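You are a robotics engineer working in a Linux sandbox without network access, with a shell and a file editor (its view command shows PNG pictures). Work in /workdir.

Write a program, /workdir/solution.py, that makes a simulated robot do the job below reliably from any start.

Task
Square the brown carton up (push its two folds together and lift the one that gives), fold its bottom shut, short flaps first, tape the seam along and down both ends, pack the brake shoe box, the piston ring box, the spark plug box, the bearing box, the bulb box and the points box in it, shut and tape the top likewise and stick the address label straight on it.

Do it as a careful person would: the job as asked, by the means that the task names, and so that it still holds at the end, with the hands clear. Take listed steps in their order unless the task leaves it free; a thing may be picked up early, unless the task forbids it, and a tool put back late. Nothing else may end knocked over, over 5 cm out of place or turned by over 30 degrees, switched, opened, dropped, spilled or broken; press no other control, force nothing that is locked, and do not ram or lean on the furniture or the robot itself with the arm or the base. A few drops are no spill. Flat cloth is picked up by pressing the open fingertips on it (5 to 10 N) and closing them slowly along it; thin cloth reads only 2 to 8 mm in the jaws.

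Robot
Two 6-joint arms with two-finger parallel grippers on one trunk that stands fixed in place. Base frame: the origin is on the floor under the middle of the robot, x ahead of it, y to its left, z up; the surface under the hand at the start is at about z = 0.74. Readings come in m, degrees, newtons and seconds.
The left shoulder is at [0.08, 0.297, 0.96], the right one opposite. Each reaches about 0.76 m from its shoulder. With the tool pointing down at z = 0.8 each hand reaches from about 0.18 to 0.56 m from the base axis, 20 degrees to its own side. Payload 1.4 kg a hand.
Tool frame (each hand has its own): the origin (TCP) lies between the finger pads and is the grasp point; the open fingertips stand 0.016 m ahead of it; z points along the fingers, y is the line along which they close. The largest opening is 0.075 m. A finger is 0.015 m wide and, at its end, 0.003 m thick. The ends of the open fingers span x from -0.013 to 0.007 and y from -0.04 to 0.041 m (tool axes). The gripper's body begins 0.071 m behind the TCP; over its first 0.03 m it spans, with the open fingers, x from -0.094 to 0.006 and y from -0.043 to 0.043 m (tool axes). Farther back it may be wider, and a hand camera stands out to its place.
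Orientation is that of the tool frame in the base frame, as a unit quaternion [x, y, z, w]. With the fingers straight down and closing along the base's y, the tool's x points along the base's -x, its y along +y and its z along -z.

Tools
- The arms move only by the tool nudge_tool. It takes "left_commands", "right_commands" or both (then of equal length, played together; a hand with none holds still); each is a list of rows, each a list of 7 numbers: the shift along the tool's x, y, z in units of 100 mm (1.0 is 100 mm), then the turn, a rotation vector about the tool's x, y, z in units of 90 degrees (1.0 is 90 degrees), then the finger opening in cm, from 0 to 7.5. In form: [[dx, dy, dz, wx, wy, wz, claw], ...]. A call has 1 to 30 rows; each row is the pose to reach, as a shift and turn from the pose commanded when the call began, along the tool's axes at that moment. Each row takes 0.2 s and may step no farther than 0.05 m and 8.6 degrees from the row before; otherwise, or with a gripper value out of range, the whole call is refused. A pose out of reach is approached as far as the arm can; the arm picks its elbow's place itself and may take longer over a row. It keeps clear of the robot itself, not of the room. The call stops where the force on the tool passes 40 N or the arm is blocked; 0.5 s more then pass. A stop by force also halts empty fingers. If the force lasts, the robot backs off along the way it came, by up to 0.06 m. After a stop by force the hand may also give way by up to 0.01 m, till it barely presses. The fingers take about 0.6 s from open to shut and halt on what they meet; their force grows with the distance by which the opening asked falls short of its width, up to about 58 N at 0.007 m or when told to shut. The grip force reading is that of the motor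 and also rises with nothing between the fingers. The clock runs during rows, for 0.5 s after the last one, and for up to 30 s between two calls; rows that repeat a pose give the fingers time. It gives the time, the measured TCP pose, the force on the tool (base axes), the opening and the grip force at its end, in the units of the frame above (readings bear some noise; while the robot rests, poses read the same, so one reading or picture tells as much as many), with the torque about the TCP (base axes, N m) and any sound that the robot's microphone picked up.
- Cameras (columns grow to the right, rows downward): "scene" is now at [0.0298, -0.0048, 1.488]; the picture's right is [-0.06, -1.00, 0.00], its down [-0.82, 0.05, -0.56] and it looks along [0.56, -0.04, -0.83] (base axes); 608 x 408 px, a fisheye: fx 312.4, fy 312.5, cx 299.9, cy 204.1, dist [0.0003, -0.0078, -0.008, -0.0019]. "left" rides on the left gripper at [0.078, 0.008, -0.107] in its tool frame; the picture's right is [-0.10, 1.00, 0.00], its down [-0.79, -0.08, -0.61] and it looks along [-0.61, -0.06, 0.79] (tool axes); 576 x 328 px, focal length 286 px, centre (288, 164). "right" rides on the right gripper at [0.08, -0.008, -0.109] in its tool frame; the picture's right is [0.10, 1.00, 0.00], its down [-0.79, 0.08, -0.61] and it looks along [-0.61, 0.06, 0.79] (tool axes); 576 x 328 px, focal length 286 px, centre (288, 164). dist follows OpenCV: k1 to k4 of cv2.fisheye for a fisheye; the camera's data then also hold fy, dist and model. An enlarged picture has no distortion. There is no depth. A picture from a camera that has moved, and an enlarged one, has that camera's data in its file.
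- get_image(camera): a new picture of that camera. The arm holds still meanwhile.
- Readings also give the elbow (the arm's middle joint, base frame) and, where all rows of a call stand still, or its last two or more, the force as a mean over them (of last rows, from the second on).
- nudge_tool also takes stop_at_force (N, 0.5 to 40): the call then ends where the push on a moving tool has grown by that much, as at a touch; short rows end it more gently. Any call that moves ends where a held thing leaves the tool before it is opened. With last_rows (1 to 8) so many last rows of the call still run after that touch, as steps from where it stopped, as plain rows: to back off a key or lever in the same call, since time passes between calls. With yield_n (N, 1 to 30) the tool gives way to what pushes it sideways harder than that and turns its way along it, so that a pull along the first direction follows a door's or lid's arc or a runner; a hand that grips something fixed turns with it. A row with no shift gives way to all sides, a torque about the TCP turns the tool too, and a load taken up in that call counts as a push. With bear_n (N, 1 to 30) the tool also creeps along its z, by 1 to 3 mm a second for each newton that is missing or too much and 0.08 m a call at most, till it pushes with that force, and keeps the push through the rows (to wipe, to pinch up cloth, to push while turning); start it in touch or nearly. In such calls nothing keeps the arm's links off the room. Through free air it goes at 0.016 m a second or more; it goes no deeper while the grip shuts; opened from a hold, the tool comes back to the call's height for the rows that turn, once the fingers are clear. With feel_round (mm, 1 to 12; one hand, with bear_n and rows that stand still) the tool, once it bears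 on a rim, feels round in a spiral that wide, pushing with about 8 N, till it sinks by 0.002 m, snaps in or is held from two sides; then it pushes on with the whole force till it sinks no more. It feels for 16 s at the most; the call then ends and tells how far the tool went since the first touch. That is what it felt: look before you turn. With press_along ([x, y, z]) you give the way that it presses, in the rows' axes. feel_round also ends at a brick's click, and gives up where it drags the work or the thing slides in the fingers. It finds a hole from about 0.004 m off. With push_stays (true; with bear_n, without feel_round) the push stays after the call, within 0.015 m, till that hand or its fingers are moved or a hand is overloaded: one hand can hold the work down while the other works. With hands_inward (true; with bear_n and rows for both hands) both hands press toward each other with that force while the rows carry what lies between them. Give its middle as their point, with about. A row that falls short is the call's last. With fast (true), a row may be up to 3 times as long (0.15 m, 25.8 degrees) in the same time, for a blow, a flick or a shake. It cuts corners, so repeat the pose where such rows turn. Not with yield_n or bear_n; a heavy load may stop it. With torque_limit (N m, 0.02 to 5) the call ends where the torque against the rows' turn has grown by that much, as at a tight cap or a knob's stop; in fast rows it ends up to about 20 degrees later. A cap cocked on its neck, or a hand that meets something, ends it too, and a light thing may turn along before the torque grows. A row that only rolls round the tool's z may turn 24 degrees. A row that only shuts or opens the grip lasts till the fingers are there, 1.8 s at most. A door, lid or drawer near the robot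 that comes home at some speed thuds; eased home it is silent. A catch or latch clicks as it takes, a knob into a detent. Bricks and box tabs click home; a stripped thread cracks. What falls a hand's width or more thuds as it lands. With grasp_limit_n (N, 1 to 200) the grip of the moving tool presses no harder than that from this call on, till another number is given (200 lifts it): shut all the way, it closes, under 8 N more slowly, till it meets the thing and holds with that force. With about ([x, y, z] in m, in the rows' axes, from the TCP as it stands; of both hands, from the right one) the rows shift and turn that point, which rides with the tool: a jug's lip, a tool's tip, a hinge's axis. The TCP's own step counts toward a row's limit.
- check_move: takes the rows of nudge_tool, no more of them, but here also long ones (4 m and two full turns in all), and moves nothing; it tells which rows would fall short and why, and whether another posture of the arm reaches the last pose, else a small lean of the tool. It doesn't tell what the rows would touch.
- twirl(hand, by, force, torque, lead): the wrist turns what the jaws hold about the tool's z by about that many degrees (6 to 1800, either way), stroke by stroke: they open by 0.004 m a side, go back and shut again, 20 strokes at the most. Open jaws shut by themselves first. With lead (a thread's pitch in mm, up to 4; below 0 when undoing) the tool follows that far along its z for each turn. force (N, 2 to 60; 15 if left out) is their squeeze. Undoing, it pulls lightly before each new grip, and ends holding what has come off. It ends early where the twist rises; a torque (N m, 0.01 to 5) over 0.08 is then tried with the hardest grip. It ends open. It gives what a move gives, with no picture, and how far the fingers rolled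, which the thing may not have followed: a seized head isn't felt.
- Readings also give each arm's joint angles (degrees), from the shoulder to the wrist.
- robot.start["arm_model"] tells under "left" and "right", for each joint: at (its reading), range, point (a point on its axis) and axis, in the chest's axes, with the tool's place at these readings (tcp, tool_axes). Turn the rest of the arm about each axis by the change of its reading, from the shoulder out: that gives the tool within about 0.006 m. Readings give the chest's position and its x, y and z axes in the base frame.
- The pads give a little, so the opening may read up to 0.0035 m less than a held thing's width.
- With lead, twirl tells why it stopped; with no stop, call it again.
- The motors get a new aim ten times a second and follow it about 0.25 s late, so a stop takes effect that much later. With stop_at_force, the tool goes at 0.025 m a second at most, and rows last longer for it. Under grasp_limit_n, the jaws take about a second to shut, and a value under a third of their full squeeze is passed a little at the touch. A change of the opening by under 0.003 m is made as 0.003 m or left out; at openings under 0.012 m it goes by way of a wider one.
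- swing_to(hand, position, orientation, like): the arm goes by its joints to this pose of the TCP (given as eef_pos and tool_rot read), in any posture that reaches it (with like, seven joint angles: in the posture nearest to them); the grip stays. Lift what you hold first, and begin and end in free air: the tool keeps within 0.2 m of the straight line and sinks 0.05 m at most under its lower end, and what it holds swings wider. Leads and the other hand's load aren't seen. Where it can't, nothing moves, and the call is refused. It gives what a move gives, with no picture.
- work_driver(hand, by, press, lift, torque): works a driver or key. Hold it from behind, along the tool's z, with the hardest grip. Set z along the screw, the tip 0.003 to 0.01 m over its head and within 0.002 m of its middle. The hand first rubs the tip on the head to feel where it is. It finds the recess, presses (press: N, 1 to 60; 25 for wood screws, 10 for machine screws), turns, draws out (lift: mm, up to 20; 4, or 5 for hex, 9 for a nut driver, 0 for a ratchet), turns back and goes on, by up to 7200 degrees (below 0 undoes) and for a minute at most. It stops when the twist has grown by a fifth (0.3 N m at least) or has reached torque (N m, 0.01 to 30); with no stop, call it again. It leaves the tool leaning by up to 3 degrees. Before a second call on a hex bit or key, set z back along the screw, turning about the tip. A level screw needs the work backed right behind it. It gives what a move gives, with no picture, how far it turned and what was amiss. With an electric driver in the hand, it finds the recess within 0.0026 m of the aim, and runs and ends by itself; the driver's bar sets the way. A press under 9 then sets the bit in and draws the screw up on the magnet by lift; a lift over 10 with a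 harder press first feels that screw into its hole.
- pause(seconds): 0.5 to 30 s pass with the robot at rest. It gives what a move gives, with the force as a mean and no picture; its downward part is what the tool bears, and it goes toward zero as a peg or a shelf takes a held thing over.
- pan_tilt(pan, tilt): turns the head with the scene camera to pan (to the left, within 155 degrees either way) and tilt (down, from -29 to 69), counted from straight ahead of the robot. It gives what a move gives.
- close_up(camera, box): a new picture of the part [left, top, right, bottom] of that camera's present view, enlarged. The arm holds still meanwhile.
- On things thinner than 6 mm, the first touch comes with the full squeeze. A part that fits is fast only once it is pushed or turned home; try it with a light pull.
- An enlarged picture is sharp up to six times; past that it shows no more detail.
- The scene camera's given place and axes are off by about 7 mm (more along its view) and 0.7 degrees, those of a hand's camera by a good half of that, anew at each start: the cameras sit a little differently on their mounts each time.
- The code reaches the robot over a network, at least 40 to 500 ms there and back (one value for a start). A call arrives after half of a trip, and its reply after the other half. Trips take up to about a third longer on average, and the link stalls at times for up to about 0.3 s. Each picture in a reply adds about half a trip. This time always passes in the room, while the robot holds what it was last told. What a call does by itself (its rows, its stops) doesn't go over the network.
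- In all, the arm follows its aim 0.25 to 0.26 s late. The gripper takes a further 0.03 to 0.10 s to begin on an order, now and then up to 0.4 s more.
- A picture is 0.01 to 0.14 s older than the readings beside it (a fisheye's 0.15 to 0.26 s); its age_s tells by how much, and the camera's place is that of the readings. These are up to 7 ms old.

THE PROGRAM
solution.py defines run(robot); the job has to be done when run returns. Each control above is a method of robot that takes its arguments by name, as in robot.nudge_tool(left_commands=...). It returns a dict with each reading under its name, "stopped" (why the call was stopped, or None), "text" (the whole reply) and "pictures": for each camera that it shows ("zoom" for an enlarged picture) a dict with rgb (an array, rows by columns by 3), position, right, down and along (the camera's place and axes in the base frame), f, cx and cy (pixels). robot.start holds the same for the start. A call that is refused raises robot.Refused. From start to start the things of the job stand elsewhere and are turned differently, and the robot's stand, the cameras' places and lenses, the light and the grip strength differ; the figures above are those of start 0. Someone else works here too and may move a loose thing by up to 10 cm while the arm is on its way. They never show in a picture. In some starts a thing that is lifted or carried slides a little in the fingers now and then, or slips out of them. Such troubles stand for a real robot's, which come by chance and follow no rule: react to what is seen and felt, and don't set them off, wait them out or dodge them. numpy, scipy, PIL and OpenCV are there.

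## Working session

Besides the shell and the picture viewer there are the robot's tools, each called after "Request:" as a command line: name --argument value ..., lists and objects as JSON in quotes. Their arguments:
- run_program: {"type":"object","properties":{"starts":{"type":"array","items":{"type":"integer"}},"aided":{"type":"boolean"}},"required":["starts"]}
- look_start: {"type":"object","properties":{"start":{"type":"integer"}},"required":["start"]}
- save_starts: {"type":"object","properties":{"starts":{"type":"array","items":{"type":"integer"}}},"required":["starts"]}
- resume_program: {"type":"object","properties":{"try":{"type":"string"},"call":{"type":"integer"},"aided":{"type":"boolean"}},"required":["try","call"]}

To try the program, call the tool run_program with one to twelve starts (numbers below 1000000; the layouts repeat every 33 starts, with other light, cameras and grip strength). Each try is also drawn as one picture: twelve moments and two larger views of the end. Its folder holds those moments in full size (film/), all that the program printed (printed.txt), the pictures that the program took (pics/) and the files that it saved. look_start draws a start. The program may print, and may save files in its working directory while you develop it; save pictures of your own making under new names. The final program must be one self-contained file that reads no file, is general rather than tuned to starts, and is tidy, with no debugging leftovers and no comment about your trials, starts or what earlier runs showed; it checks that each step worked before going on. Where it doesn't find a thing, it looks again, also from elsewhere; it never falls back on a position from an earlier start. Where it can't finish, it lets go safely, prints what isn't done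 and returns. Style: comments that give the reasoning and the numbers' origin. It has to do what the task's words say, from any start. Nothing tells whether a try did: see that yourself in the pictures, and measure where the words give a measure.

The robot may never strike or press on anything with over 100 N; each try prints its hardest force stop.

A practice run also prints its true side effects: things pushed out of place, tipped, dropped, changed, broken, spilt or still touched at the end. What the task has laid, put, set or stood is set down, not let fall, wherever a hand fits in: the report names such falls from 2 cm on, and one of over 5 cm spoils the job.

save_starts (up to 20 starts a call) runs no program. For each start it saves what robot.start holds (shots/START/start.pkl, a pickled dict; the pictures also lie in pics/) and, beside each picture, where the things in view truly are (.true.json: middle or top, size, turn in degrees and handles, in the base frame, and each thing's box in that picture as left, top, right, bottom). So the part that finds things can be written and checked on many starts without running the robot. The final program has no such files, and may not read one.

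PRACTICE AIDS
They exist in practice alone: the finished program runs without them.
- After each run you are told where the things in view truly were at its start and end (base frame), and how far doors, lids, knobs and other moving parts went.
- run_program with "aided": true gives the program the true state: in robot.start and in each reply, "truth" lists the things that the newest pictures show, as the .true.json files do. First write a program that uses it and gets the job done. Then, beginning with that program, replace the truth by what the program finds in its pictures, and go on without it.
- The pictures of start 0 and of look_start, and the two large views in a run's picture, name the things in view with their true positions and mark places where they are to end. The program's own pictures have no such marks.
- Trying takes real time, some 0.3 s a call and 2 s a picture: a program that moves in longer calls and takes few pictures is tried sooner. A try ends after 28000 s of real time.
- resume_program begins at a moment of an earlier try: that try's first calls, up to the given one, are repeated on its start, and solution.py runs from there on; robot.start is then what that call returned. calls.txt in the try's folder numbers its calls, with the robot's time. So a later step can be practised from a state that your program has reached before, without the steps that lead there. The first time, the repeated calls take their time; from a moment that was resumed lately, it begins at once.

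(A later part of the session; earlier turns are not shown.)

```bash
cd /workdir; for r in 011 012; do echo == $r; awk '/^def run\(/{buf=""} {buf=buf"\n"$0} END{print buf}' runs/${r}_start6/solution.py | cut -c1-330; cat runs/${r}_start6/printed.txt | grep -v ' p=' | cut -c1-110 | tail -8; done;  grep -v ' p=' runs/010_start6/printed.txt | cut -c1-90 | head -12; grep -l '0\?\.885' runs/0*/solution.py | head -3; grep -h 'quarter(B,C\|quarter(B,c' runs/0[12]*/solution.py | sort | uniq | cut -c1-200
```

```text
== 011

def run(robot):
    B=Bot(robot); c,R0,ax,ay=cf(B); tr(B)
    h=c-ay*.11+Z*.002
    def at(a,r): return h+r*(-ay*cs(a)[0]+Z*cs(a)[1])
    RR=B.Rt.cR
    RL=R0@rot(X,-58)@DOWN
    B.go(left=(tip(c+ay*.112+Z*.004,RL),RL),v=.008); tr(B); B.st('','l')
    for a in (100,110,118):
        B.go(right=(tip(at(a,.135),RR),RR),v=.008); tr(B,a); B.st('','r')
    for amax in (125,140,155,168):
        RR=R0@rot(X,25)@DOWN
        B.go(right=(tip(at(amax-3,.125),RR),RR),left=(tip(c+ay*.26+Z*.09,RL),RL) if amax>125 else (B.L.cp,),v=.008); tr(B,amax);B.st('','r')
        B.go(right=(tip(at(amax+3,.125),RR),RR),v=.008); tr(B,amax)
        B.go(right=[(tip(at(a,.135),RR),RR) for a in np.linspace(amax,45,8)],v=.01); tr(B,'back')
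        B.read(robot.pause(seconds=3)); tr(B,'3s')
        B.go(left=(tip(c+ay*.112+Z*.004,RL),RL),v=.02)
        B.go(right=[(tip(at(a,.135),RR),RR) for a in np.linspace(45,118,8)],v=.01); tr(B,'118')
    B.pic('scene')
back 85.2 C[0.422, 0.078, 0.742] y-89.0 t0 lw=92.2 lbf=1.3 ltf=1.3 rbf=-0 bw=87.8 bbf=-0.1
3s 88.9 C[0.422, 0.078, 0.742] y-89.0 t0 lw=92.2 lbf=1.3 ltf=1.3 rbf=-0 bw=87.8 bbf=-0.1
118 96.6 C[0.421, 0.017, 0.742] y-92.0 t0 lw=124 rbf=-0 lbf=1.3 ltf=1.6 bw=56 bbf=-0.1 fbf=0.7
168 101.7 C[0.436, 0.085, 0.742] y-89.0 t0 lw=135 lbf=1.3 rbf=-0 bw=45 ltf=1.1 bbf=-0.1 fbf=0.6
168 102.8 C[0.436, 0.089, 0.742] y-89.0 t0 lw=135 lbf=1.6 rbf=-0 bw=45 ltf=1.1 bbf=-0.1 fbf=0.6
back 111.6 C[0.434, 0.091, 0.742] y-90.0 t0 lw=92.6 lbf=1.3 ltf=1 rbf=-0 bw=87.4 bbf=-0.1
3s 115.3 C[0.434, 0.091, 0.742] y-90.0 t0 lw=92.6 lbf=1.3 ltf=1 rbf=-0 bw=87.4 bbf=-0.1
118 123.0 C[0.43, 0.022, 0.743] y-91.0 t1 lw=122.7 rbf=-0 lbf=1.3 ltf=1.1 bw=57.3 bbf=-0.1 fbf=0.6
== 012

def run(robot):
    B=Bot(robot); c,R0,ax,ay=cf(B); tr(B)
    H=(('left',1),('right',-1)); ro=RO
    P0=c+Z*.077-ax*.03
    def both(P,b,w): return {h:(tip(P+ay*s*w,R0@squeeze_pose(s,b,ro)),R0@squeeze_pose(s,b,ro),0) for h,s in H}
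    B.go(left=(B.L.cp+ay*.02+Z*.03,),right=(B.Rt.cp+Z*.02,))
    B.go(**both(P0+Z*.02,65,.15)); B.go(**both(P0,65,.13)); B.st()
    B.go(**both(P0,65,.095),v=.01); B.st(); tr(B)
    B.pic('scene')
    for t in (10,30,50,70,80):
        P=P0+ax*(-.02*t/90)+Z*(.112*np.sin(np.radians(min(90,t*1.5))))
        B.go(**both(P,65-t,.095),v=.015,w=5); B.st(t); print(B.truth['brown carton']['centre'],B.truth['brown carton']['tilt'],B.truth['brown carton']['foot_top_z']); tr(B)
    B.pic('scene')
    P[2]=.895
    B.go(**both(P,-15,.095),v=.005,w=5); B.st(t); tr(B)
    B.go(**both(P,-15,.14),v=.01); tr(B)
    B.pic('scene'); print(B.last['truth'])
RO=-40
 75.1 C[0.347, 0.051, 0.832] y-90.0 t45 rbf=-0 lw=89.9 lbf=1.4 rw=89.9 ltf=1.2 rtf=-0 bbf=-0.1 bw=90.1 fbf=0.7
[0.333, 0.051, 0.839] 50 [0.798, 0.88]
 76.6 C[0.333, 0.051, 0.839] y-88.0 t50 rbf=-0 lw=89.9 lbf=1.4 rw=89.9 ltf=1.2 rtf=-0 bw=90.1 bbf=-0.1 fbf=0.7
[0.33, 0.051, 0.839] 50 [0.798, 0.881]
 77.7 C[0.33, 0.051, 0.839] y-88.0 t50 lw=89.8 rbf=-0 rw=89.8 lbf=1.4 ltf=1.2 rtf=-0 bw=90.2 bbf=-0.1 fbf=0.7 
 80.0 C[0.355, 0.059, 0.811] y-89.0 t33 rw=80.4 lw=80.4 lbf=1.4 rbf=-0 rtf=0 ltf=1.2 bw=99.6
 81.8 C[0.368, 0.07, 0.742] y-82.0 t0 lw=82.2 rw=82.2 ltf=1.2 rbf=-0 lbf=1.3 rtf=0 bw=97.8 bbf=-0
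[{'name': 'brown carton', 'centre': [0.368, 0.07, 0.742], 'size': [0.22, 0.101, 0.004], 'yaw': -82.0, 'tilt': 
drag 6.0 C[0.415, 0.013, 0.742] y-89.0 t0 lw=2 bw=178 ltf=0 lbf=0 btf=0 ftf=0 bbf=0
 7.1 C[0.413, 0.014, 0.742] y-89.0 t0 lw=2 bw=178 lbf=0 bbf=0 fbf=0 ltf=0 btf=0
 11.3 C[0.413, 0.014, 0.742] y-89.0 t0 lw=2 bw=178 ltf=0 lbf=0 btf=0 bbf=0
 12.7 C[0.413, 0.018, 0.742] y-89.0 t0 lw=2 bw=178 ltf=0 lbf=0 btf=0 ftf=0
 13.5 C[0.413, 0.018, 0.742] y-90.0 t0 lw=2 bw=178 ltf=0 lbf=0 ftf=0 bbf=0
 14.6 C[0.413, 0.018, 0.745] y-90.0 t1 lw=2 ltf=0 bw=178 lbf=0 ftf=0 bbf=0
 15.9 C[0.414, 0.019, 0.751] y-90.0 t5 lw=2 ltf=0 lbf=0 bw=178 ftf=0 fbf=0
 17.5 C[0.414, 0.021, 0.757] y-90.0 t8 lw=2 ltf=0 lbf=0 bw=178 ftf=0 fbf=0
 19.3 C[0.415, 0.027, 0.765] y-89.0 t12 lw=2 ltf=0 lbf=0 bw=178 ftf=0 fbf=0
 21.0 C[0.416, 0.028, 0.745] y-89.0 t2 lw=41 ltf=0 lbf=0 bw=139 ftf=0 bbf=0 btf=0
 23.0 C[0.417, 0.027, 0.742] y-90.0 t0 lw=63.5 lbf=0 ltf=0 bw=116.5 rbf=-0 bbf=0 fbf=0
 24.7 C[0.417, 0.027, 0.743] y-90.0 t1 lw=83 lbf=0 ltf=0 rbf=-0 bw=97 fbf=0 bbf=0
runs/013_start6/solution.py
runs/043_start6/solution.py
```

```bash
cd /workdir; grep -v ' p=' runs/011_start6/printed.txt | cut -c1-52 | sed -n 2,16p;  for r in 013 014; do awk '/^def run\(/{buf=""} {buf=buf"\n"$0} END{print buf}' runs/${r}_start6/solution.py | cut -c1-250 | head -14; done; grep -v ' p=' runs/013_start6/printed.txt | cut -c1-80 | tail -22
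```

```text
 26.2 C[0.417, 0.028, 0.742] y-90.0 t0 lw=82.8 ltf=0
100 28.1 C[0.417, 0.028, 0.743] y-90.0 t1 lw=103.2 l
110 29.4 C[0.417, 0.028, 0.743] y-90.0 t1 lw=113 lbf
118 30.7 C[0.417, 0.028, 0.743] y-90.0 t1 lw=121 ltf
125 32.0 C[0.414, 0.014, 0.745] y-91.0 t1 lw=132 lbf
125 33.1 C[0.413, 0.009, 0.745] y-92.0 t2 lw=135 lbf
back 38.4 C[0.413, 0.009, 0.742] y-92.0 t0 lw=81.2 l
3s 42.1 C[0.413, 0.009, 0.742] y-92.0 t0 lw=81.2 lbf
118 48.1 C[0.413, 0.022, 0.743] y-91.0 t0 lw=123.5 r
140 53.1 C[0.414, 0.034, 0.742] y-90.0 t0 lw=135 rbf
140 54.3 C[0.416, 0.046, 0.742] y-89.0 t0 lw=135 rbf
back 61.0 C[0.415, 0.049, 0.742] y-89.0 t0 lw=89.8 r
3s 64.7 C[0.415, 0.049, 0.742] y-89.0 t0 lw=89.8 rbf
118 72.3 C[0.414, 0.022, 0.743] y-92.0 t1 lw=123.9 l
155 77.4 C[0.421, 0.062, 0.742] y-90.0 t0 lw=135 rbf

def run(robot):
    B=Bot(robot); c,R0,ax,ay=cf(B); tr(B)
    H=(('left',1),('right',-1)); ro=-40
    P0=c+Z*.077-ax*.025
    def both(P,b,w): return {h:(tip(P+ay*s*w,R0@squeeze_pose(s,b,ro)),R0@squeeze_pose(s,b,ro),0) for h,s in H}
    B.go(left=(B.L.cp+ay*.02+Z*.03,),right=(B.Rt.cp+Z*.02,))
    B.go(**both(P0+Z*.02,65,.15)); B.go(**both(P0,65,.13))
    B.go(**both(P0,65,.098),v=.01)
    for t in (10,30,50,70,85):
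        P=P0+ax*(.0*t/90)+Z*(.135*np.sin(np.radians(min(90,t*1.8))))
        B.go(**both(P,65-t,.098)|{},v=.015,w=5); tr(B,t)
    B.st()
    P[2]=.885

def run(robot):
    B=Bot(robot); C,R0,ax,ay,top=cf2(B); tr(B)
    def arc(A,**k): B.go(**{h:[sf_pose(C,R0,top,s,a) for a in A] for h,s in H},**k)
    arc([-30]); B.pic('scene')
    for amax,hold in ((45,0),(90,0),(95,25),(120,0),(150,0),(160,25)):
        arc(np.linspace(-10,amax,10),v=.02,hold=hold); tr(B,amax); B.st()
        if amax==160: B.pic('scene')
        arc(np.linspace(amax,-10,10),v=.02); tr(B,'back')
    B.read(robot.pause(seconds=10)); tr(B,'10s')
    B.pic('scene')
 64.7 C[0.415, 0.049, 0.742] y-89.0 t0 rw=89.8 lw=89.8 rbf=-0 rtf=-0 ltf=1.2 lbf
10 72.0 C[0.406, 0.052, 0.765] y-89.0 t10 lw=90 rbf=-0 rw=90 lbf=1.4 ltf=1.2 rtf
30 73.7 C[0.355, 0.051, 0.834] y-89.0 t46 lw=90 rbf=-0 rw=90 lbf=1.4 ltf=1.2 rtf
50 75.2 C[0.319, 0.052, 0.892] y-90.0 t78 rbf=-0 lw=90 lbf=1.4 rw=90 ltf=1.2 rtf
70 76.7 C[0.31, 0.051, 0.904] y-90.0 t88 rbf=-0 lw=90 lbf=1.4 rw=90 ltf=1.2 rtf=
85 78.0 C[0.306, 0.051, 0.914] y-90.0 t96 rbf=-0 lw=90 lbf=1.4 rw=90 ltf=1.2 rtf
 81.5 C[0.311, 0.051, 0.866] y-90.0 t90 lw=89.8 rw=89.8 rbf=-0 lbf=1.4 ltf=1.2 r
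 83.2 C[0.311, 0.05, 0.866] y-90.0 t90 lw=89.8 rw=89.8 rbf=-0 lbf=1.4 ltf=1.2 rt
 83.2 C[0.311, 0.05, 0.866] y-90.0 t90 lw=89.8 rw=89.8 rbf=-0 lbf=1.4 ltf=1.2 rt
 [0.311, 0.05, 0.866] None None
inside None None None
left wall [0.387, 0.162, 0.866] [0.462, 0.161, 0.866] [0.0, 0.0, 1.0]
right wall [0.388, -0.061, 0.866] [0.313, -0.06, 0.866] [0.0, 0.0, 1.0]
right bottom flap [0.388, -0.061, 0.951] [0.388, -0.061, 0.913] [-1.0, 0.0, 0.0]
left bottom flap [0.387, 0.161, 0.951] [0.387, 0.162, 0.913] [1.0, 0.0, 0.0]
left top flap [0.387, 0.161, 0.782] [0.387, 0.162, 0.82] [-1.0, 0.0, 0.0]
right top flap [0.388, -0.061, 0.782] [0.388, -0.061, 0.82] [1.0, 0.0, 0.0]
back wall [0.464, 0.051, 0.866] [0.463, -0.059, 0.866] [0.0, 0.0, 1.0]
```

```bash
cd /workdir; ls -la . src dev; wc -l src/*; cat src/a_base.py src/b_arm.py
```

```text
.:
total 60
drwxr-xr-x  9 agent agent  4096 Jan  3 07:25 .
drwxr-xr-x 22 root  root   4096 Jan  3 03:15 ..
drwxr-xr-x  2 agent agent  4096 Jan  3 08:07 dev
drwxr-xr-x  2 agent agent  4096 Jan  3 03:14 pics
drwxr-xr-x 53 agent agent  4096 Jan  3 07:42 runs
drwxr-xr-x 35 agent agent  4096 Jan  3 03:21 shots
-rw-r--r--  1 agent agent 22277 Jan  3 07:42 solution.py
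drwxr-xr-x  2 agent agent  4096 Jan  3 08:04 src
drwxr-xr-x  3 agent agent  4096 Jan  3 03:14 start0
drwxr-xr-x  2 agent agent  4096 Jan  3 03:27 v

dev:
total 244
drwxr-xr-x 2 agent agent  4096 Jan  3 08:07 .
drwxr-xr-x 9 agent agent  4096 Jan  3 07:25 ..
-rw-r--r-- 1 agent agent  1978 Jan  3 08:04 base.py
-rw-r--r-- 1 agent agent   468 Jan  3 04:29 crop.py
-rw-r--r-- 1 agent agent   564 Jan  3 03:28 e1.py
-rw-r--r-- 1 agent agent  1440 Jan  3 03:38 e2.py
-rw-r--r-- 1 agent agent   759 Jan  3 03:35 e3.py
-rw-r--r-- 1 agent agent   942 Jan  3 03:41 e4.py
-rw-r--r-- 1 agent agent   901 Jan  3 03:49 e5.py
-rw-r--r-- 1 agent agent   778 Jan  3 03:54 e6.py
-rw-r--r-- 1 agent agent   749 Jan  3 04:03 g1.py
-rw-r--r-- 1 agent agent   990 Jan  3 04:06 g2.py
-rw-r--r-- 1 agent agent   633 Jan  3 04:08 g3.py
-rw-r--r-- 1 agent agent   481 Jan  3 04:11 g4.py
-rw-r--r-- 1 agent agent   865 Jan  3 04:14 g5.py
-rw-r--r-- 1 agent agent  1190 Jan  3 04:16 g6.py
-rw-r--r-- 1 agent agent  3632 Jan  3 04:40 geo.py
-rw-r--r-- 1 agent agent   282 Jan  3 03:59 gun0.py
-rw-r--r-- 1 agent agent  8752 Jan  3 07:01 h1.py
-rw-r--r-- 1 agent agent  1857 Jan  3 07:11 h2.py
-rw-r--r-- 1 agent agent  4195 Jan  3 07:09 h3.py
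-rw-r--r-- 1 agent agent  2377 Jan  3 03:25 kin.py
-rw-r--r-- 1 agent agent   632 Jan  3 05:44 last.py
-rw-r--r-- 1 agent agent   551 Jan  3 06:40 last_.py
-rw-r--r-- 1 agent agent   392 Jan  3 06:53 lay.py
-rw-r--r-- 1 agent agent 10630 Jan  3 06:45 lib0.py
-rw-r--r-- 1 agent agent  2679 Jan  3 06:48 lib1.py
-rwxr-xr-x 1 agent agent    64 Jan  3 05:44 mk.sh
-rw-r--r-- 1 agent agent   718 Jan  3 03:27 mont.py
-rw-r--r-- 1 agent agent  1173 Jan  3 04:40 t1.py
-rw-r--r-- 1 agent agent  2103 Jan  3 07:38 t10.py
-rw-r--r-- 1 agent agent  1677 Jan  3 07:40 t11.py
-rw-r--r-- 1 agent agent   417 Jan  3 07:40 t12.py
-rw-r--r-- 1 agent agent  2578 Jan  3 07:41 t13.py
-rw-r--r-- 1 agent agent  1718 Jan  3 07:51 t14.py
-rw-r--r-- 1 agent agent   685 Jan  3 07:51 t15.py
-rw-r--r-- 1 agent agent  1620 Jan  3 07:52 t16.py
-rw-r--r-- 1 agent agent  1600 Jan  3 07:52 t17.py
-rw-r--r-- 1 agent agent  2036 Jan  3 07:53 t18.py
-rw-r--r-- 1 agent agent   681 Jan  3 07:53 t19.py
-rw-r--r-- 1 agent agent  1220 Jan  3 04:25 t2.py
-rw-r--r-- 1 agent agent  2174 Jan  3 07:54 t20.py
-rw-r--r-- 1 agent agent   633 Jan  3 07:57 t21.py
-rw-r--r-- 1 agent agent   631 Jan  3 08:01 t22.py
-rw-r--r-- 1 agent agent  1513 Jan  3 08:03 t23.py
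-rw-r--r-- 1 agent agent  1227 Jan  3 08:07 t24.py
-rw-r--r-- 1 agent agent   977 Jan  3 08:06 t25.py
-rw-r--r-- 1 agent agent   475 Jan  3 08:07 t26.py
-rw-r--r-- 1 agent agent  1192 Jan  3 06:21 t3.py
-rw-r--r-- 1 agent agent   482 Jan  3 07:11 t4.py
-rw-r--r-- 1 agent agent  1330 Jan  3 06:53 t5.py
-rw-r--r-- 1 agent agent   940 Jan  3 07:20 t6.py
-rw-r--r-- 1 agent agent  1248 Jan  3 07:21 t7.py
-rw-r--r-- 1 agent agent   375 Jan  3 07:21 t8.py
-rw-r--r-- 1 agent agent  1342 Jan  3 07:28 t9.py
-rw-r--r-- 1 agent agent  1058 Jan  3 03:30 vis.py

src:
total 72
drwxr-xr-x 2 agent agent  4096 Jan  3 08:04 .
drwxr-xr-x 9 agent agent  4096 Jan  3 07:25 ..
-rw-r--r-- 1 agent agent  3550 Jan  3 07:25 a_base.py
-rw-r--r-- 1 agent agent 16743 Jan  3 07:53 b_arm.py
-rw-r--r-- 1 agent agent  5735 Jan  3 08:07 c_view.py
-rw-r--r-- 1 agent agent  6280 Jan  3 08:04 d_things.py
-rw-r--r-- 1 agent agent 12448 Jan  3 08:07 e_eyes.py
-rw-r--r-- 1 agent agent  2024 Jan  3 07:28 x_exp1.py
-rw-r--r-- 1 agent agent  2622 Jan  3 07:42 x_exp2.py
  119 src/a_base.py
  330 src/b_arm.py
  124 src/c_view.py
  155 src/d_things.py
  228 src/e_eyes.py
   25 src/x_exp1.py
   37 src/x_exp2.py
 1018 total
"""Set up a flat carton, tape its bottom, pack six boxes, tape its top and label it.

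The head camera finds every thing by fitting a model of it to an enlarged picture. Every step is
looked at afterwards and done again if it did not take. The arms are soft, so a force is applied
by aiming past the contact by what the joints give under that force.
Units: metres, degrees, newtons. Positions are in the base frame unless a comment says otherwise.
"""
from dataclasses import dataclass, field, replace
from itertools import product

import cv2
import numpy as np
from scipy.optimize import least_squares
from scipy.spatial.distance import cdist
from scipy.spatial.transform import Rotation

# --------------------------------------------------------------------------------------- geometry

X, Y, Z = np.eye(3)
FLAT = np.array([1.0, 1.0, 0.0])  # multiplying by this drops the height
DOWN = np.diag([-1.0, 1.0, -1.0])  # tool pointing down, jaws closing along y, camera at the back
TABLE = 0.74


class Trouble(Exception):
    """A step went wrong in a way that calls for a new look and another attempt."""


def vec(*parts):
    return np.array(parts, float)


def norm(v):
    return np.linalg.norm(v, axis=-1)


def unit(v):
    return v / np.linalg.norm(v, axis=-1, keepdims=True)


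def lerp(a, b, t):
    return np.asarray(a, float) * (1 - t) + np.asarray(b, float) * t


def cos(deg):
    return np.cos(np.radians(deg))


def sin(deg):
    return np.sin(np.radians(deg))


def heading(deg):
    return vec(cos(deg), sin(deg), 0)


def bearing(v):
    return np.degrees(np.arctan2(v[1], v[0]))


def wrap(deg, period=360):
    return (deg + period / 2) % period - period / 2


def rot(axis, deg):
    """Rotation matrix about an axis; an array of angles gives a stack of them."""
    x, y, z = unit(axis)
    k = np.array([[0, -z, y], [z, 0, -x], [-y, x, 0]])
    a = np.radians(np.asarray(deg, float))[..., None, None]
    return np.eye(3) + np.sin(a) * k + (1 - np.cos(a)) * (k @ k)


def turn_between(a, b):
    """Rotation vector in degrees, in the axes of a, that turns a into b."""
    return Rotation.from_matrix(a.T @ b).as_rotvec(degrees=True)


def turned(rotvec):
    return Rotation.from_rotvec(rotvec, degrees=True).as_matrix()


def frame(z, y):
    """Axes with the given z, and y as near to the given one as it can be."""
    z = unit(z)
    x = unit(np.cross(y, z))
    return np.column_stack([x, np.cross(z, x), z])


def tilted(towards, tilt, roll):
    """Tool axes: tilted from straight down towards a bearing, then rolled about the fingers."""
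    return rot(Z, towards) @ rot(Y, -tilt) @ DOWN @ rot(Z, roll)


@dataclass
class Block:
    """A cuboid. Spheres, here and below, are arrays whose last axis is x, y, z, radius."""

    centre: np.ndarray
    axes: np.ndarray
    half: np.ndarray

    def gap(self, spheres):
        d = np.abs((spheres[..., :3] - self.centre) @ self.axes) - self.half
        return norm(np.maximum(d, 0)) + np.minimum(d.max(-1), 0) - spheres[..., 3]

    def corners(self):
        return self.centre + np.array(list(product((-1, 1), repeat=3))) * self.half @ self.axes.T

    def outline(self):
        """Corners, edge middles and face middles as spheres without a radius."""
        grid = np.array(list(product((-1, 0, 1), repeat=3)))
        return np.c_[self.centre + grid * self.half @ self.axes.T, np.zeros(len(grid))]


def placed(spheres, origin, axes):
    """Spheres given in a frame, in the frame around it."""
    return np.c_[origin + spheres[:, :3] @ axes.T, spheres[:, 3]]


# ------------------------------------------------------------------------------------------- arms

# Joint ranges and link lengths are those of robot.start["arm_model"], less 2 degrees at each stop.
# The elbow (third joint) is straight at 13.8 degrees and is kept a little more bent than that.
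JOINT_LOW = vec(-146, -86, 19, -86, 4, -116)
JOINT_HIGH = vec(171, 116, 173, 86, 176, 116)
UPPER_ARM, FOREARM, FOREARM_KINK, WRIST_LINK = 0.264, 0.25224, 13.761, 0.074
TIP_AHEAD = 0.016  # the fingertips stand this far ahead of the TCP
TIP_TO_WRIST = vec(-0.044, 0, -0.1823)  # in tool axes
STIFFNESS = vec(80, 80, 80, 10, 10, 10)  # N m per radian: how the joints give under a steady push
WIDE = 0.075  # largest opening
TOOL_DOWN = vec(0, 25, 105, 50, 90, 0)  # a posture in the middle of the work


def hand_spheres(opening):
    """The gripper in tool axes about the fingertips: wedge fingers, body, wrist, camera stalk."""
    spheres = []
    for z, back, thick in ((0, -0.006, 0.003), (-0.012, -0.015, 0.004), (-0.024, -0.025, 0.006),
                           (-0.036, -0.035, 0.01), (-0.049, -0.048, 0.014), (-0.061, -0.07, 0.019),
                           (-0.072, -0.094, 0.023)):
        spheres += [(x, side * (opening / 2 + thick), z, 0)
                    for x in np.linspace(back, 0.006, 3) for side in (-1, 1)]
    for x, side in product((-0.094, -0.044, 0.006), (-1, 0, 1)):
        spheres += [(x, side * max(0.043, opening / 2 + 0.026), -0.082, 0),
                    (x, side * 0.043, -0.111, 0)]
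    spheres += [(-0.044, 0, z, 0.03) for z in (-0.096, -0.126, -0.151)]
    spheres += [(0.086, 0, -0.138, 0.018), (0.05, 0, -0.14, 0.007), (0.02, 0, -0.14, 0.007)]
    return np.array(spheres)


@dataclass
class Goal:
    """Where the fingertips are wanted, the opening (None keeps it), and the force to exert."""

    tip: np.ndarray
    axes: np.ndarray
    jaws: float = None
    push: np.ndarray = field(default_factory=lambda: np.zeros(3))

    def moved(self, by, **changes):
        return replace(self, tip=self.tip + by, **changes)


@dataclass
class Load:
    """What a hand holds, in tool axes about the fingertips."""

    spheres: np.ndarray
    contact: np.ndarray = field(default_factory=lambda: np.zeros(3))  # where a push acts
    weight: float = 0.0
    centre: np.ndarray = field(default_factory=lambda: np.zeros(3))


class Arm:
    """Kinematics and state of one arm. Poses are those of the point between the fingertips."""

    def __init__(self, name):
        self.name = name
        self.side = 1 if name == "left" else -1
        self.base = vec(0.06, 0.3 * self.side, 0.96)
        self.flange = np.array([[1, 0, 0], [0, 0, -self.side], [0, self.side, 0]], float)
        self.trim = np.zeros(3)  # added to every aim, against friction and sag
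        self.offsets, self.shift = np.zeros(6), np.zeros(3)  # true minus read: joints, base
        self.load = None
        self.tip = self.axes = self.joints = self.opening = None  # readings
        self.aim = self.sent = None  # the goal last asked for, and the pose sent for it

    def calibrate(self, offsets, shift):
        """Take joint offsets into account. The readings are nearly right with the tool pointing
        down, so the base is shifted to make up for the offsets there, and then by shift more."""
        self.offsets, self.shift = offsets, np.zeros(3)
        self.shift = shift + self.chain(TOOL_DOWN, raw=True)[0] - self.chain(TOOL_DOWN)[0]

    def read(self, reply):
        axes = Rotation.from_quat(reply[self.name + "_tool_rot"]).as_matrix()
        tip = reply[self.name + "_eef_pos"] + axes[:, 2] * TIP_AHEAD
        self.joints = self.inverse(tip + self.shift, axes) + self.offsets
        self.tip, self.axes = self.chain(self.joints)[:2]
        self.opening = reply[self.name + "_opening"]

    def resync(self):
        """After a stop the robot takes the measured pose for the commanded one."""
        jaws = self.aim.jaws if self.aim else self.opening
        self.aim = Goal(self.tip, self.axes, jaws)
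        self.sent = Goal(*self.chain(self.joints, raw=True)[:2], jaws)
        self.trim = np.zeros(3)

    def chain(self, q, raw=False):
        """For joint readings (one set or a stack): tip, tool axes, joint points and joint axes.
        With raw, as the robot itself reckons them."""
        base = self.base if raw else self.base + self.shift
        q = np.moveaxis(q if raw else q + self.offsets, -1, 0)
        swivel = rot(Z, -self.side * q[0])
        up, across = swivel[..., 2], swivel[..., 1]
        upper, fore, link = (swivel @ rot(Y, a) for a in
                             (q[1], q[1] + q[2] - FOREARM_KINK, q[1] + q[2] + q[3]))
        shoulder = base + 0.02 * swivel[..., 0]
        elbow = shoulder + UPPER_ARM * upper[..., 2]
        cuff = elbow + FOREARM * fore[..., 2]
        wrist = cuff + WRIST_LINK * link[..., 2]
        axes = link @ rot(X, -self.side * q[4]) @ self.flange @ rot(Z, -self.side * q[5])
        points = [base + 0 * wrist, shoulder, elbow, cuff, wrist, wrist]
        hinges = [-self.side * up, across, across, across, -self.side * link[..., 0],
                  -self.side * axes[..., 2]]
        return wrist - axes @ TIP_TO_WRIST, axes, np.stack(points, -2), np.stack(hinges, -2)

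    def inverse(self, tip, axes):
        """Joint readings for a pose. Out of reach, the elbow comes out below its range."""
        reach = tip + axes @ TIP_TO_WRIST - self.base - self.shift
        swivel = bearing(reach)
        local = rot(Z, -swivel) @ axes
        pitch = np.degrees(np.arctan2(local[0, 2], local[2, 2]))
        out = norm(reach[:2]) - 0.02 - WRIST_LINK * sin(pitch)
        up = reach[2] - WRIST_LINK * cos(pitch)
        bend = (out**2 + up**2 - UPPER_ARM**2 - FOREARM**2) / (2 * UPPER_ARM * FOREARM)
        elbow = np.degrees(np.arccos(np.clip(bend, -1, 1)))
        lift = np.degrees(np.arctan2(out, up)
                          - np.arctan2(FOREARM * sin(elbow), UPPER_ARM + FOREARM * cos(elbow)))
        elbow += FOREARM_KINK - 170 * max(0, bend - 1)
        hinge = vec(cos(pitch), 0, -sin(pitch)) @ local
        return vec(-self.side * swivel, lift, elbow, wrap(pitch - lift - elbow),
                   np.degrees(np.arccos(np.clip(-self.side * local[1, 2], -1, 1))),
                   self.side * bearing(hinge)) - self.offsets

    def slack(self, tip, axes):
        """Degrees left to the nearest joint stop in a pose; negative if it can't be reached."""
        q = self.inverse(tip, axes)
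        return min((q - JOINT_LOW).min(), (JOINT_HIGH - q).min())

    def solve(self, tip, axes):
        """Joint angles within range. If need be the tool leans, so that the tip stays on target."""
        q = self.inverse(tip, axes)
        start = np.clip(q, JOINT_LOW, JOINT_HIGH)
        if np.array_equal(q, start):
            return q

        def miss(joints):
            there, held, _, _ = self.chain(joints)
            return np.r_[(there - tip) * 1e4, turn_between(axes, held)]  # 1 mm counts as 10 degrees

        return least_squares(miss, start, bounds=(JOINT_LOW - 1e-6, JOINT_HIGH + 1e-6), xtol=1e-4).x

    def command(self, goal):
        """The pose to send, so that the soft joints end up at the goal and exert its push."""
        q = self.solve(goal.tip + self.trim, goal.axes)
        tip, axes, points, hinges = self.chain(q)
        forces = [(tip, goal.push)]
        if self.load:
            forces = [(tip + axes @ self.load.contact, goal.push),
                      (tip + axes @ self.load.centre, Z * self.load.weight)]
        torque = sum((hinges * np.cross(at - points, force)).sum(1) for at, force in forces)
        q = np.clip(q + np.degrees(torque / STIFFNESS), JOINT_LOW - 1, JOINT_HIGH + 1)
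        return Goal(*self.chain(q, raw=True)[:2], goal.jaws)

    def spheres(self, q, opening=None):
        """The hand, its load and then, as the last 13, the links, for one or more postures."""
        tip, axes, points, hinges = self.chain(q)
        hand = hand_spheres(self.aim.jaws if opening is None else opening)
        if self.load:
            hand = np.vstack([hand, self.load.spheres])
        _, shoulder, elbow, cuff, wrist, _ = np.moveaxis(points, -2, 0)
        links = [wrist, wrist + hinges[..., 4, :] * self.side * 0.05, cuff]
        links += [lerp(a, b, t) for a, b in ((cuff, elbow), (elbow, shoulder))
                  for t in (0.2, 0.4, 0.6, 0.8, 1)]
        centres = np.concatenate([tip[..., None, :] + hand[:, :3] @ np.swapaxes(axes, -1, -2),
                                  np.stack(links, -2)], -2)
        radii = np.r_[hand[:, 3], 0.035, 0.035, [0.046] * 6, [0.05] * 5]
        return np.concatenate([centres, centres[..., :1] * 0 + radii[:, None]], -1)

    def contact(self, pose=None):
        """The working point (the fingertips, or that of a held tool) in a pose or as read."""
        pose = pose or self
        return pose.tip + pose.axes @ self.load.contact if self.load else pose.tip

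    def correct(self, along=np.eye(3), gain=0.7):
        """Trim away the present position error along those directions in which nothing touches."""
        error = self.contact(self.aim) - self.contact()
        for direction in along:
            self.trim = self.trim + gain * direction * np.clip(error @ direction, -0.012, 0.012)
        self.trim = np.clip(self.trim, -0.02, 0.02)
        return max(abs(error @ direction) for direction in along)


class Rig:
    """Both arms: straight moves in contact, and planned moves through free air."""

    def __init__(self, robot):
        self.robot = robot
        self.left, self.right = self.arms = Arm("left"), Arm("right")
        self.heard = []
        self.random = np.random.default_rng(0)
        self.read(robot.start)
        for arm in self.arms:
            arm.resync()

    def read(self, reply):
        if "left_eef_pos" in reply:
            for arm in self.arms:
                arm.read(reply)
        for line in reply["text"].splitlines():
            if line.startswith("heard:"):
                self.heard += line[6:].replace(",", " ").split()
        return reply

    def pause(self, seconds):
        self.read(self.robot.pause(seconds=seconds))

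    def send(self, poses, **options):
        """Play lists of poses {arm: [Goal]} together, split into the rows and calls allowed."""
        rows = {arm: [arm.sent] for arm in poses}
        for k in range(len(next(iter(poses.values())))):
            legs = {arm: (rows[arm][-1], poses[arm][k]) for arm in poses}
            count = max(steps(*leg, 0.035, 7.5) for leg in legs.values())
            for arm, leg in legs.items():
                rows[arm] += [blend(*leg, (i + 1) / count) for i in range(count)]
        for first in range(1, len(next(iter(rows.values()))), 30):
            commands = {arm.name + "_commands": [row(arm.sent, p) for p in path[first:first + 30]]
                        for arm, path in rows.items()}
            reply = self.read(self.robot.nudge_tool(**commands, **options))
            for arm, path in rows.items():
                arm.sent = path[first:first + 30][-1]
            if reply["stopped"] or "out of reach" in reply["text"]:
                for arm in rows:
                    arm.resync()
                raise Trouble(reply["stopped"] or "a pose was out of reach")

    def move(self, paths, step=0.02, turn=6, hold=0, **options):
        """Straight lines through {arm: goal or list of goals}; step and turn are per 0.2 s row."""
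        paths = {arm: path if isinstance(path, list) else [path] for arm, path in paths.items()}
        poses = {arm: [] for arm in paths}
        for goals in zip(*paths.values()):
            goals = [replace(goal, jaws=arm.aim.jaws) if goal.jaws is None else goal
                     for arm, goal in zip(paths, goals)]
            count = max(steps(arm.aim, goal, step, turn) for arm, goal in zip(paths, goals))
            for arm, goal in zip(paths, goals):
                poses[arm] += [arm.command(blend(arm.aim, goal, (i + 1) / count))
                               for i in range(count)]
                arm.aim = goal
        self.send({arm: path + path[-1:] * hold for arm, path in poses.items()}, **options)

    def settle(self, *arms, within=0.0015):
        """Trim the arms onto their aims; they have to be in free air."""
        for _ in range(3):
            if max(arm.correct() for arm in arms) < within:
                break
            self.move({arm: arm.aim for arm in arms}, hold=1)

    def grip(self, arm, opening, force=200):
        self.move({arm: replace(arm.aim, jaws=opening)}, hold=4, grasp_limit_n=force)

    def clearance(self, arm, q, things, opening=None):
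        """Least distance of the arm to the table, the things, the other arm and its own stand."""
        body = arm.spheres(q, opening)
        hand = body[..., :-13, :]
        gaps = [body[..., 2] - body[..., 3] - TABLE] + [thing.gap(body) for thing in things]
        gaps.append(norm(hand[..., :2]) - hand[..., 3] - 0.09)  # the head's mast
        gaps.append(norm(hand[..., :2] - arm.base[:2]) - hand[..., 3] - 0.075)  # own shoulder
        other = self.right if arm is self.left else self.left
        rival = other.spheres(other.joints)[::2]
        apart = cdist(body[..., :3].reshape(-1, 3), rival[:, :3]) - rival[:, 3]
        gaps.append(apart.min(1).reshape(body.shape[:-1]) - body[..., 3] - 0.012)
        return np.concatenate(gaps, -1).min(-1)

    def route(self, arm, start, end, things, opening):
        """Postures from start to end that keep 2 cm off everything, or less near the two ends."""
        ends = np.array([start, end])
        tips, gaps = arm.chain(ends)[0], self.clearance(arm, ends, things, opening)

        def free(a, b):
            q = np.linspace(a, b, int(abs(b - a).max() / 2.5) + 2)
            needed = (gaps - 0.003 + 0.2 * cdist(arm.chain(q)[0], tips)).min(1)
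            return (self.clearance(arm, q, things, opening) >= np.minimum(needed, 0.02)).all()

        if free(start, end):
            return [start, end]
        # Grow a random tree from either end, each node kept as the path that leads to it.
        trees = [[[start]], [[end]]]
        for k in range(2000):
            own, other = trees[k % 2], trees[1 - k % 2]
            path = own[self.random.integers(len(own))]
            q = np.clip(path[-1] + self.random.normal(0, 1, 6) * vec(9, 9, 9, 12, 12, 15),
                        JOINT_LOW, JOINT_HIGH)
            if not free(path[-1], q):
                continue
            own.append(path + [q])
            nearest = min(other, key=lambda p: norm(p[-1] - q))
            if free(q, nearest[-1]):
                path = (own[-1] + nearest[::-1])[::-1 if k % 2 else 1]
                short, i = [start], 0
                while i < len(path) - 1:
                    i = next(j for j in range(len(path) - 1, i, -1)
                             if j == i + 1 or free(path[i], path[j]))
                    short.append(path[i])
                return short
        raise Trouble(f"no free way for the {arm.name} arm")

    def travel(self, arm, goal, things):
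        """Go to a goal through free air, no part of the hand faster than 0.14 m/s."""
        goal = replace(goal, jaws=arm.aim.jaws) if goal.jaws is None else goal
        start, end = arm.solve(arm.aim.tip, arm.aim.axes), arm.solve(goal.tip, goal.axes)
        route = self.route(arm, start, end, things, max(goal.jaws, arm.aim.jaws))
        poses = []
        for a, b in zip(route, route[1:]):
            swept = norm(np.diff(arm.spheres(np.linspace(a, b, 5))[..., :3], axis=0)).sum(0).max()
            count = int(max(swept / 0.028, abs(b - a).max() / 7)) + 1
            poses += [Goal(*arm.chain(q)[:2], goal.jaws) for q in np.linspace(a, b, count + 1)[1:]]
        arm.trim = np.zeros(3)
        arm.aim = goal
        self.send({arm: [arm.command(pose) for pose in poses + poses[-1:]]})


def steps(a, b, step, turn):
    """How many rows it takes from one goal to the next; a force builds up by 3 N a row."""
    return int(max(norm(b.tip - a.tip) / step, norm(turn_between(a.axes, b.axes)) / turn,
                   norm(b.push - a.push) / 3) - 1e-6) + 1


def blend(a, b, t):
    return Goal(lerp(a.tip, b.tip, t), a.axes @ turned(turn_between(a.axes, b.axes) * t), b.jaws,
                lerp(a.push, b.push, t))


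def row(origin, pose):
    """A pose as a row of nudge_tool: the TCP's shift in 0.1 m, the turn in 90 degrees, cm."""
    shift = pose.tip - origin.tip - (pose.axes[:, 2] - origin.axes[:, 2]) * TIP_AHEAD
    return [*(shift @ origin.axes * 10).tolist(),
            *(turn_between(origin.axes, pose.axes) / 90).tolist(),
            float(np.clip(pose.jaws, 0, WIDE) * 100)]
```

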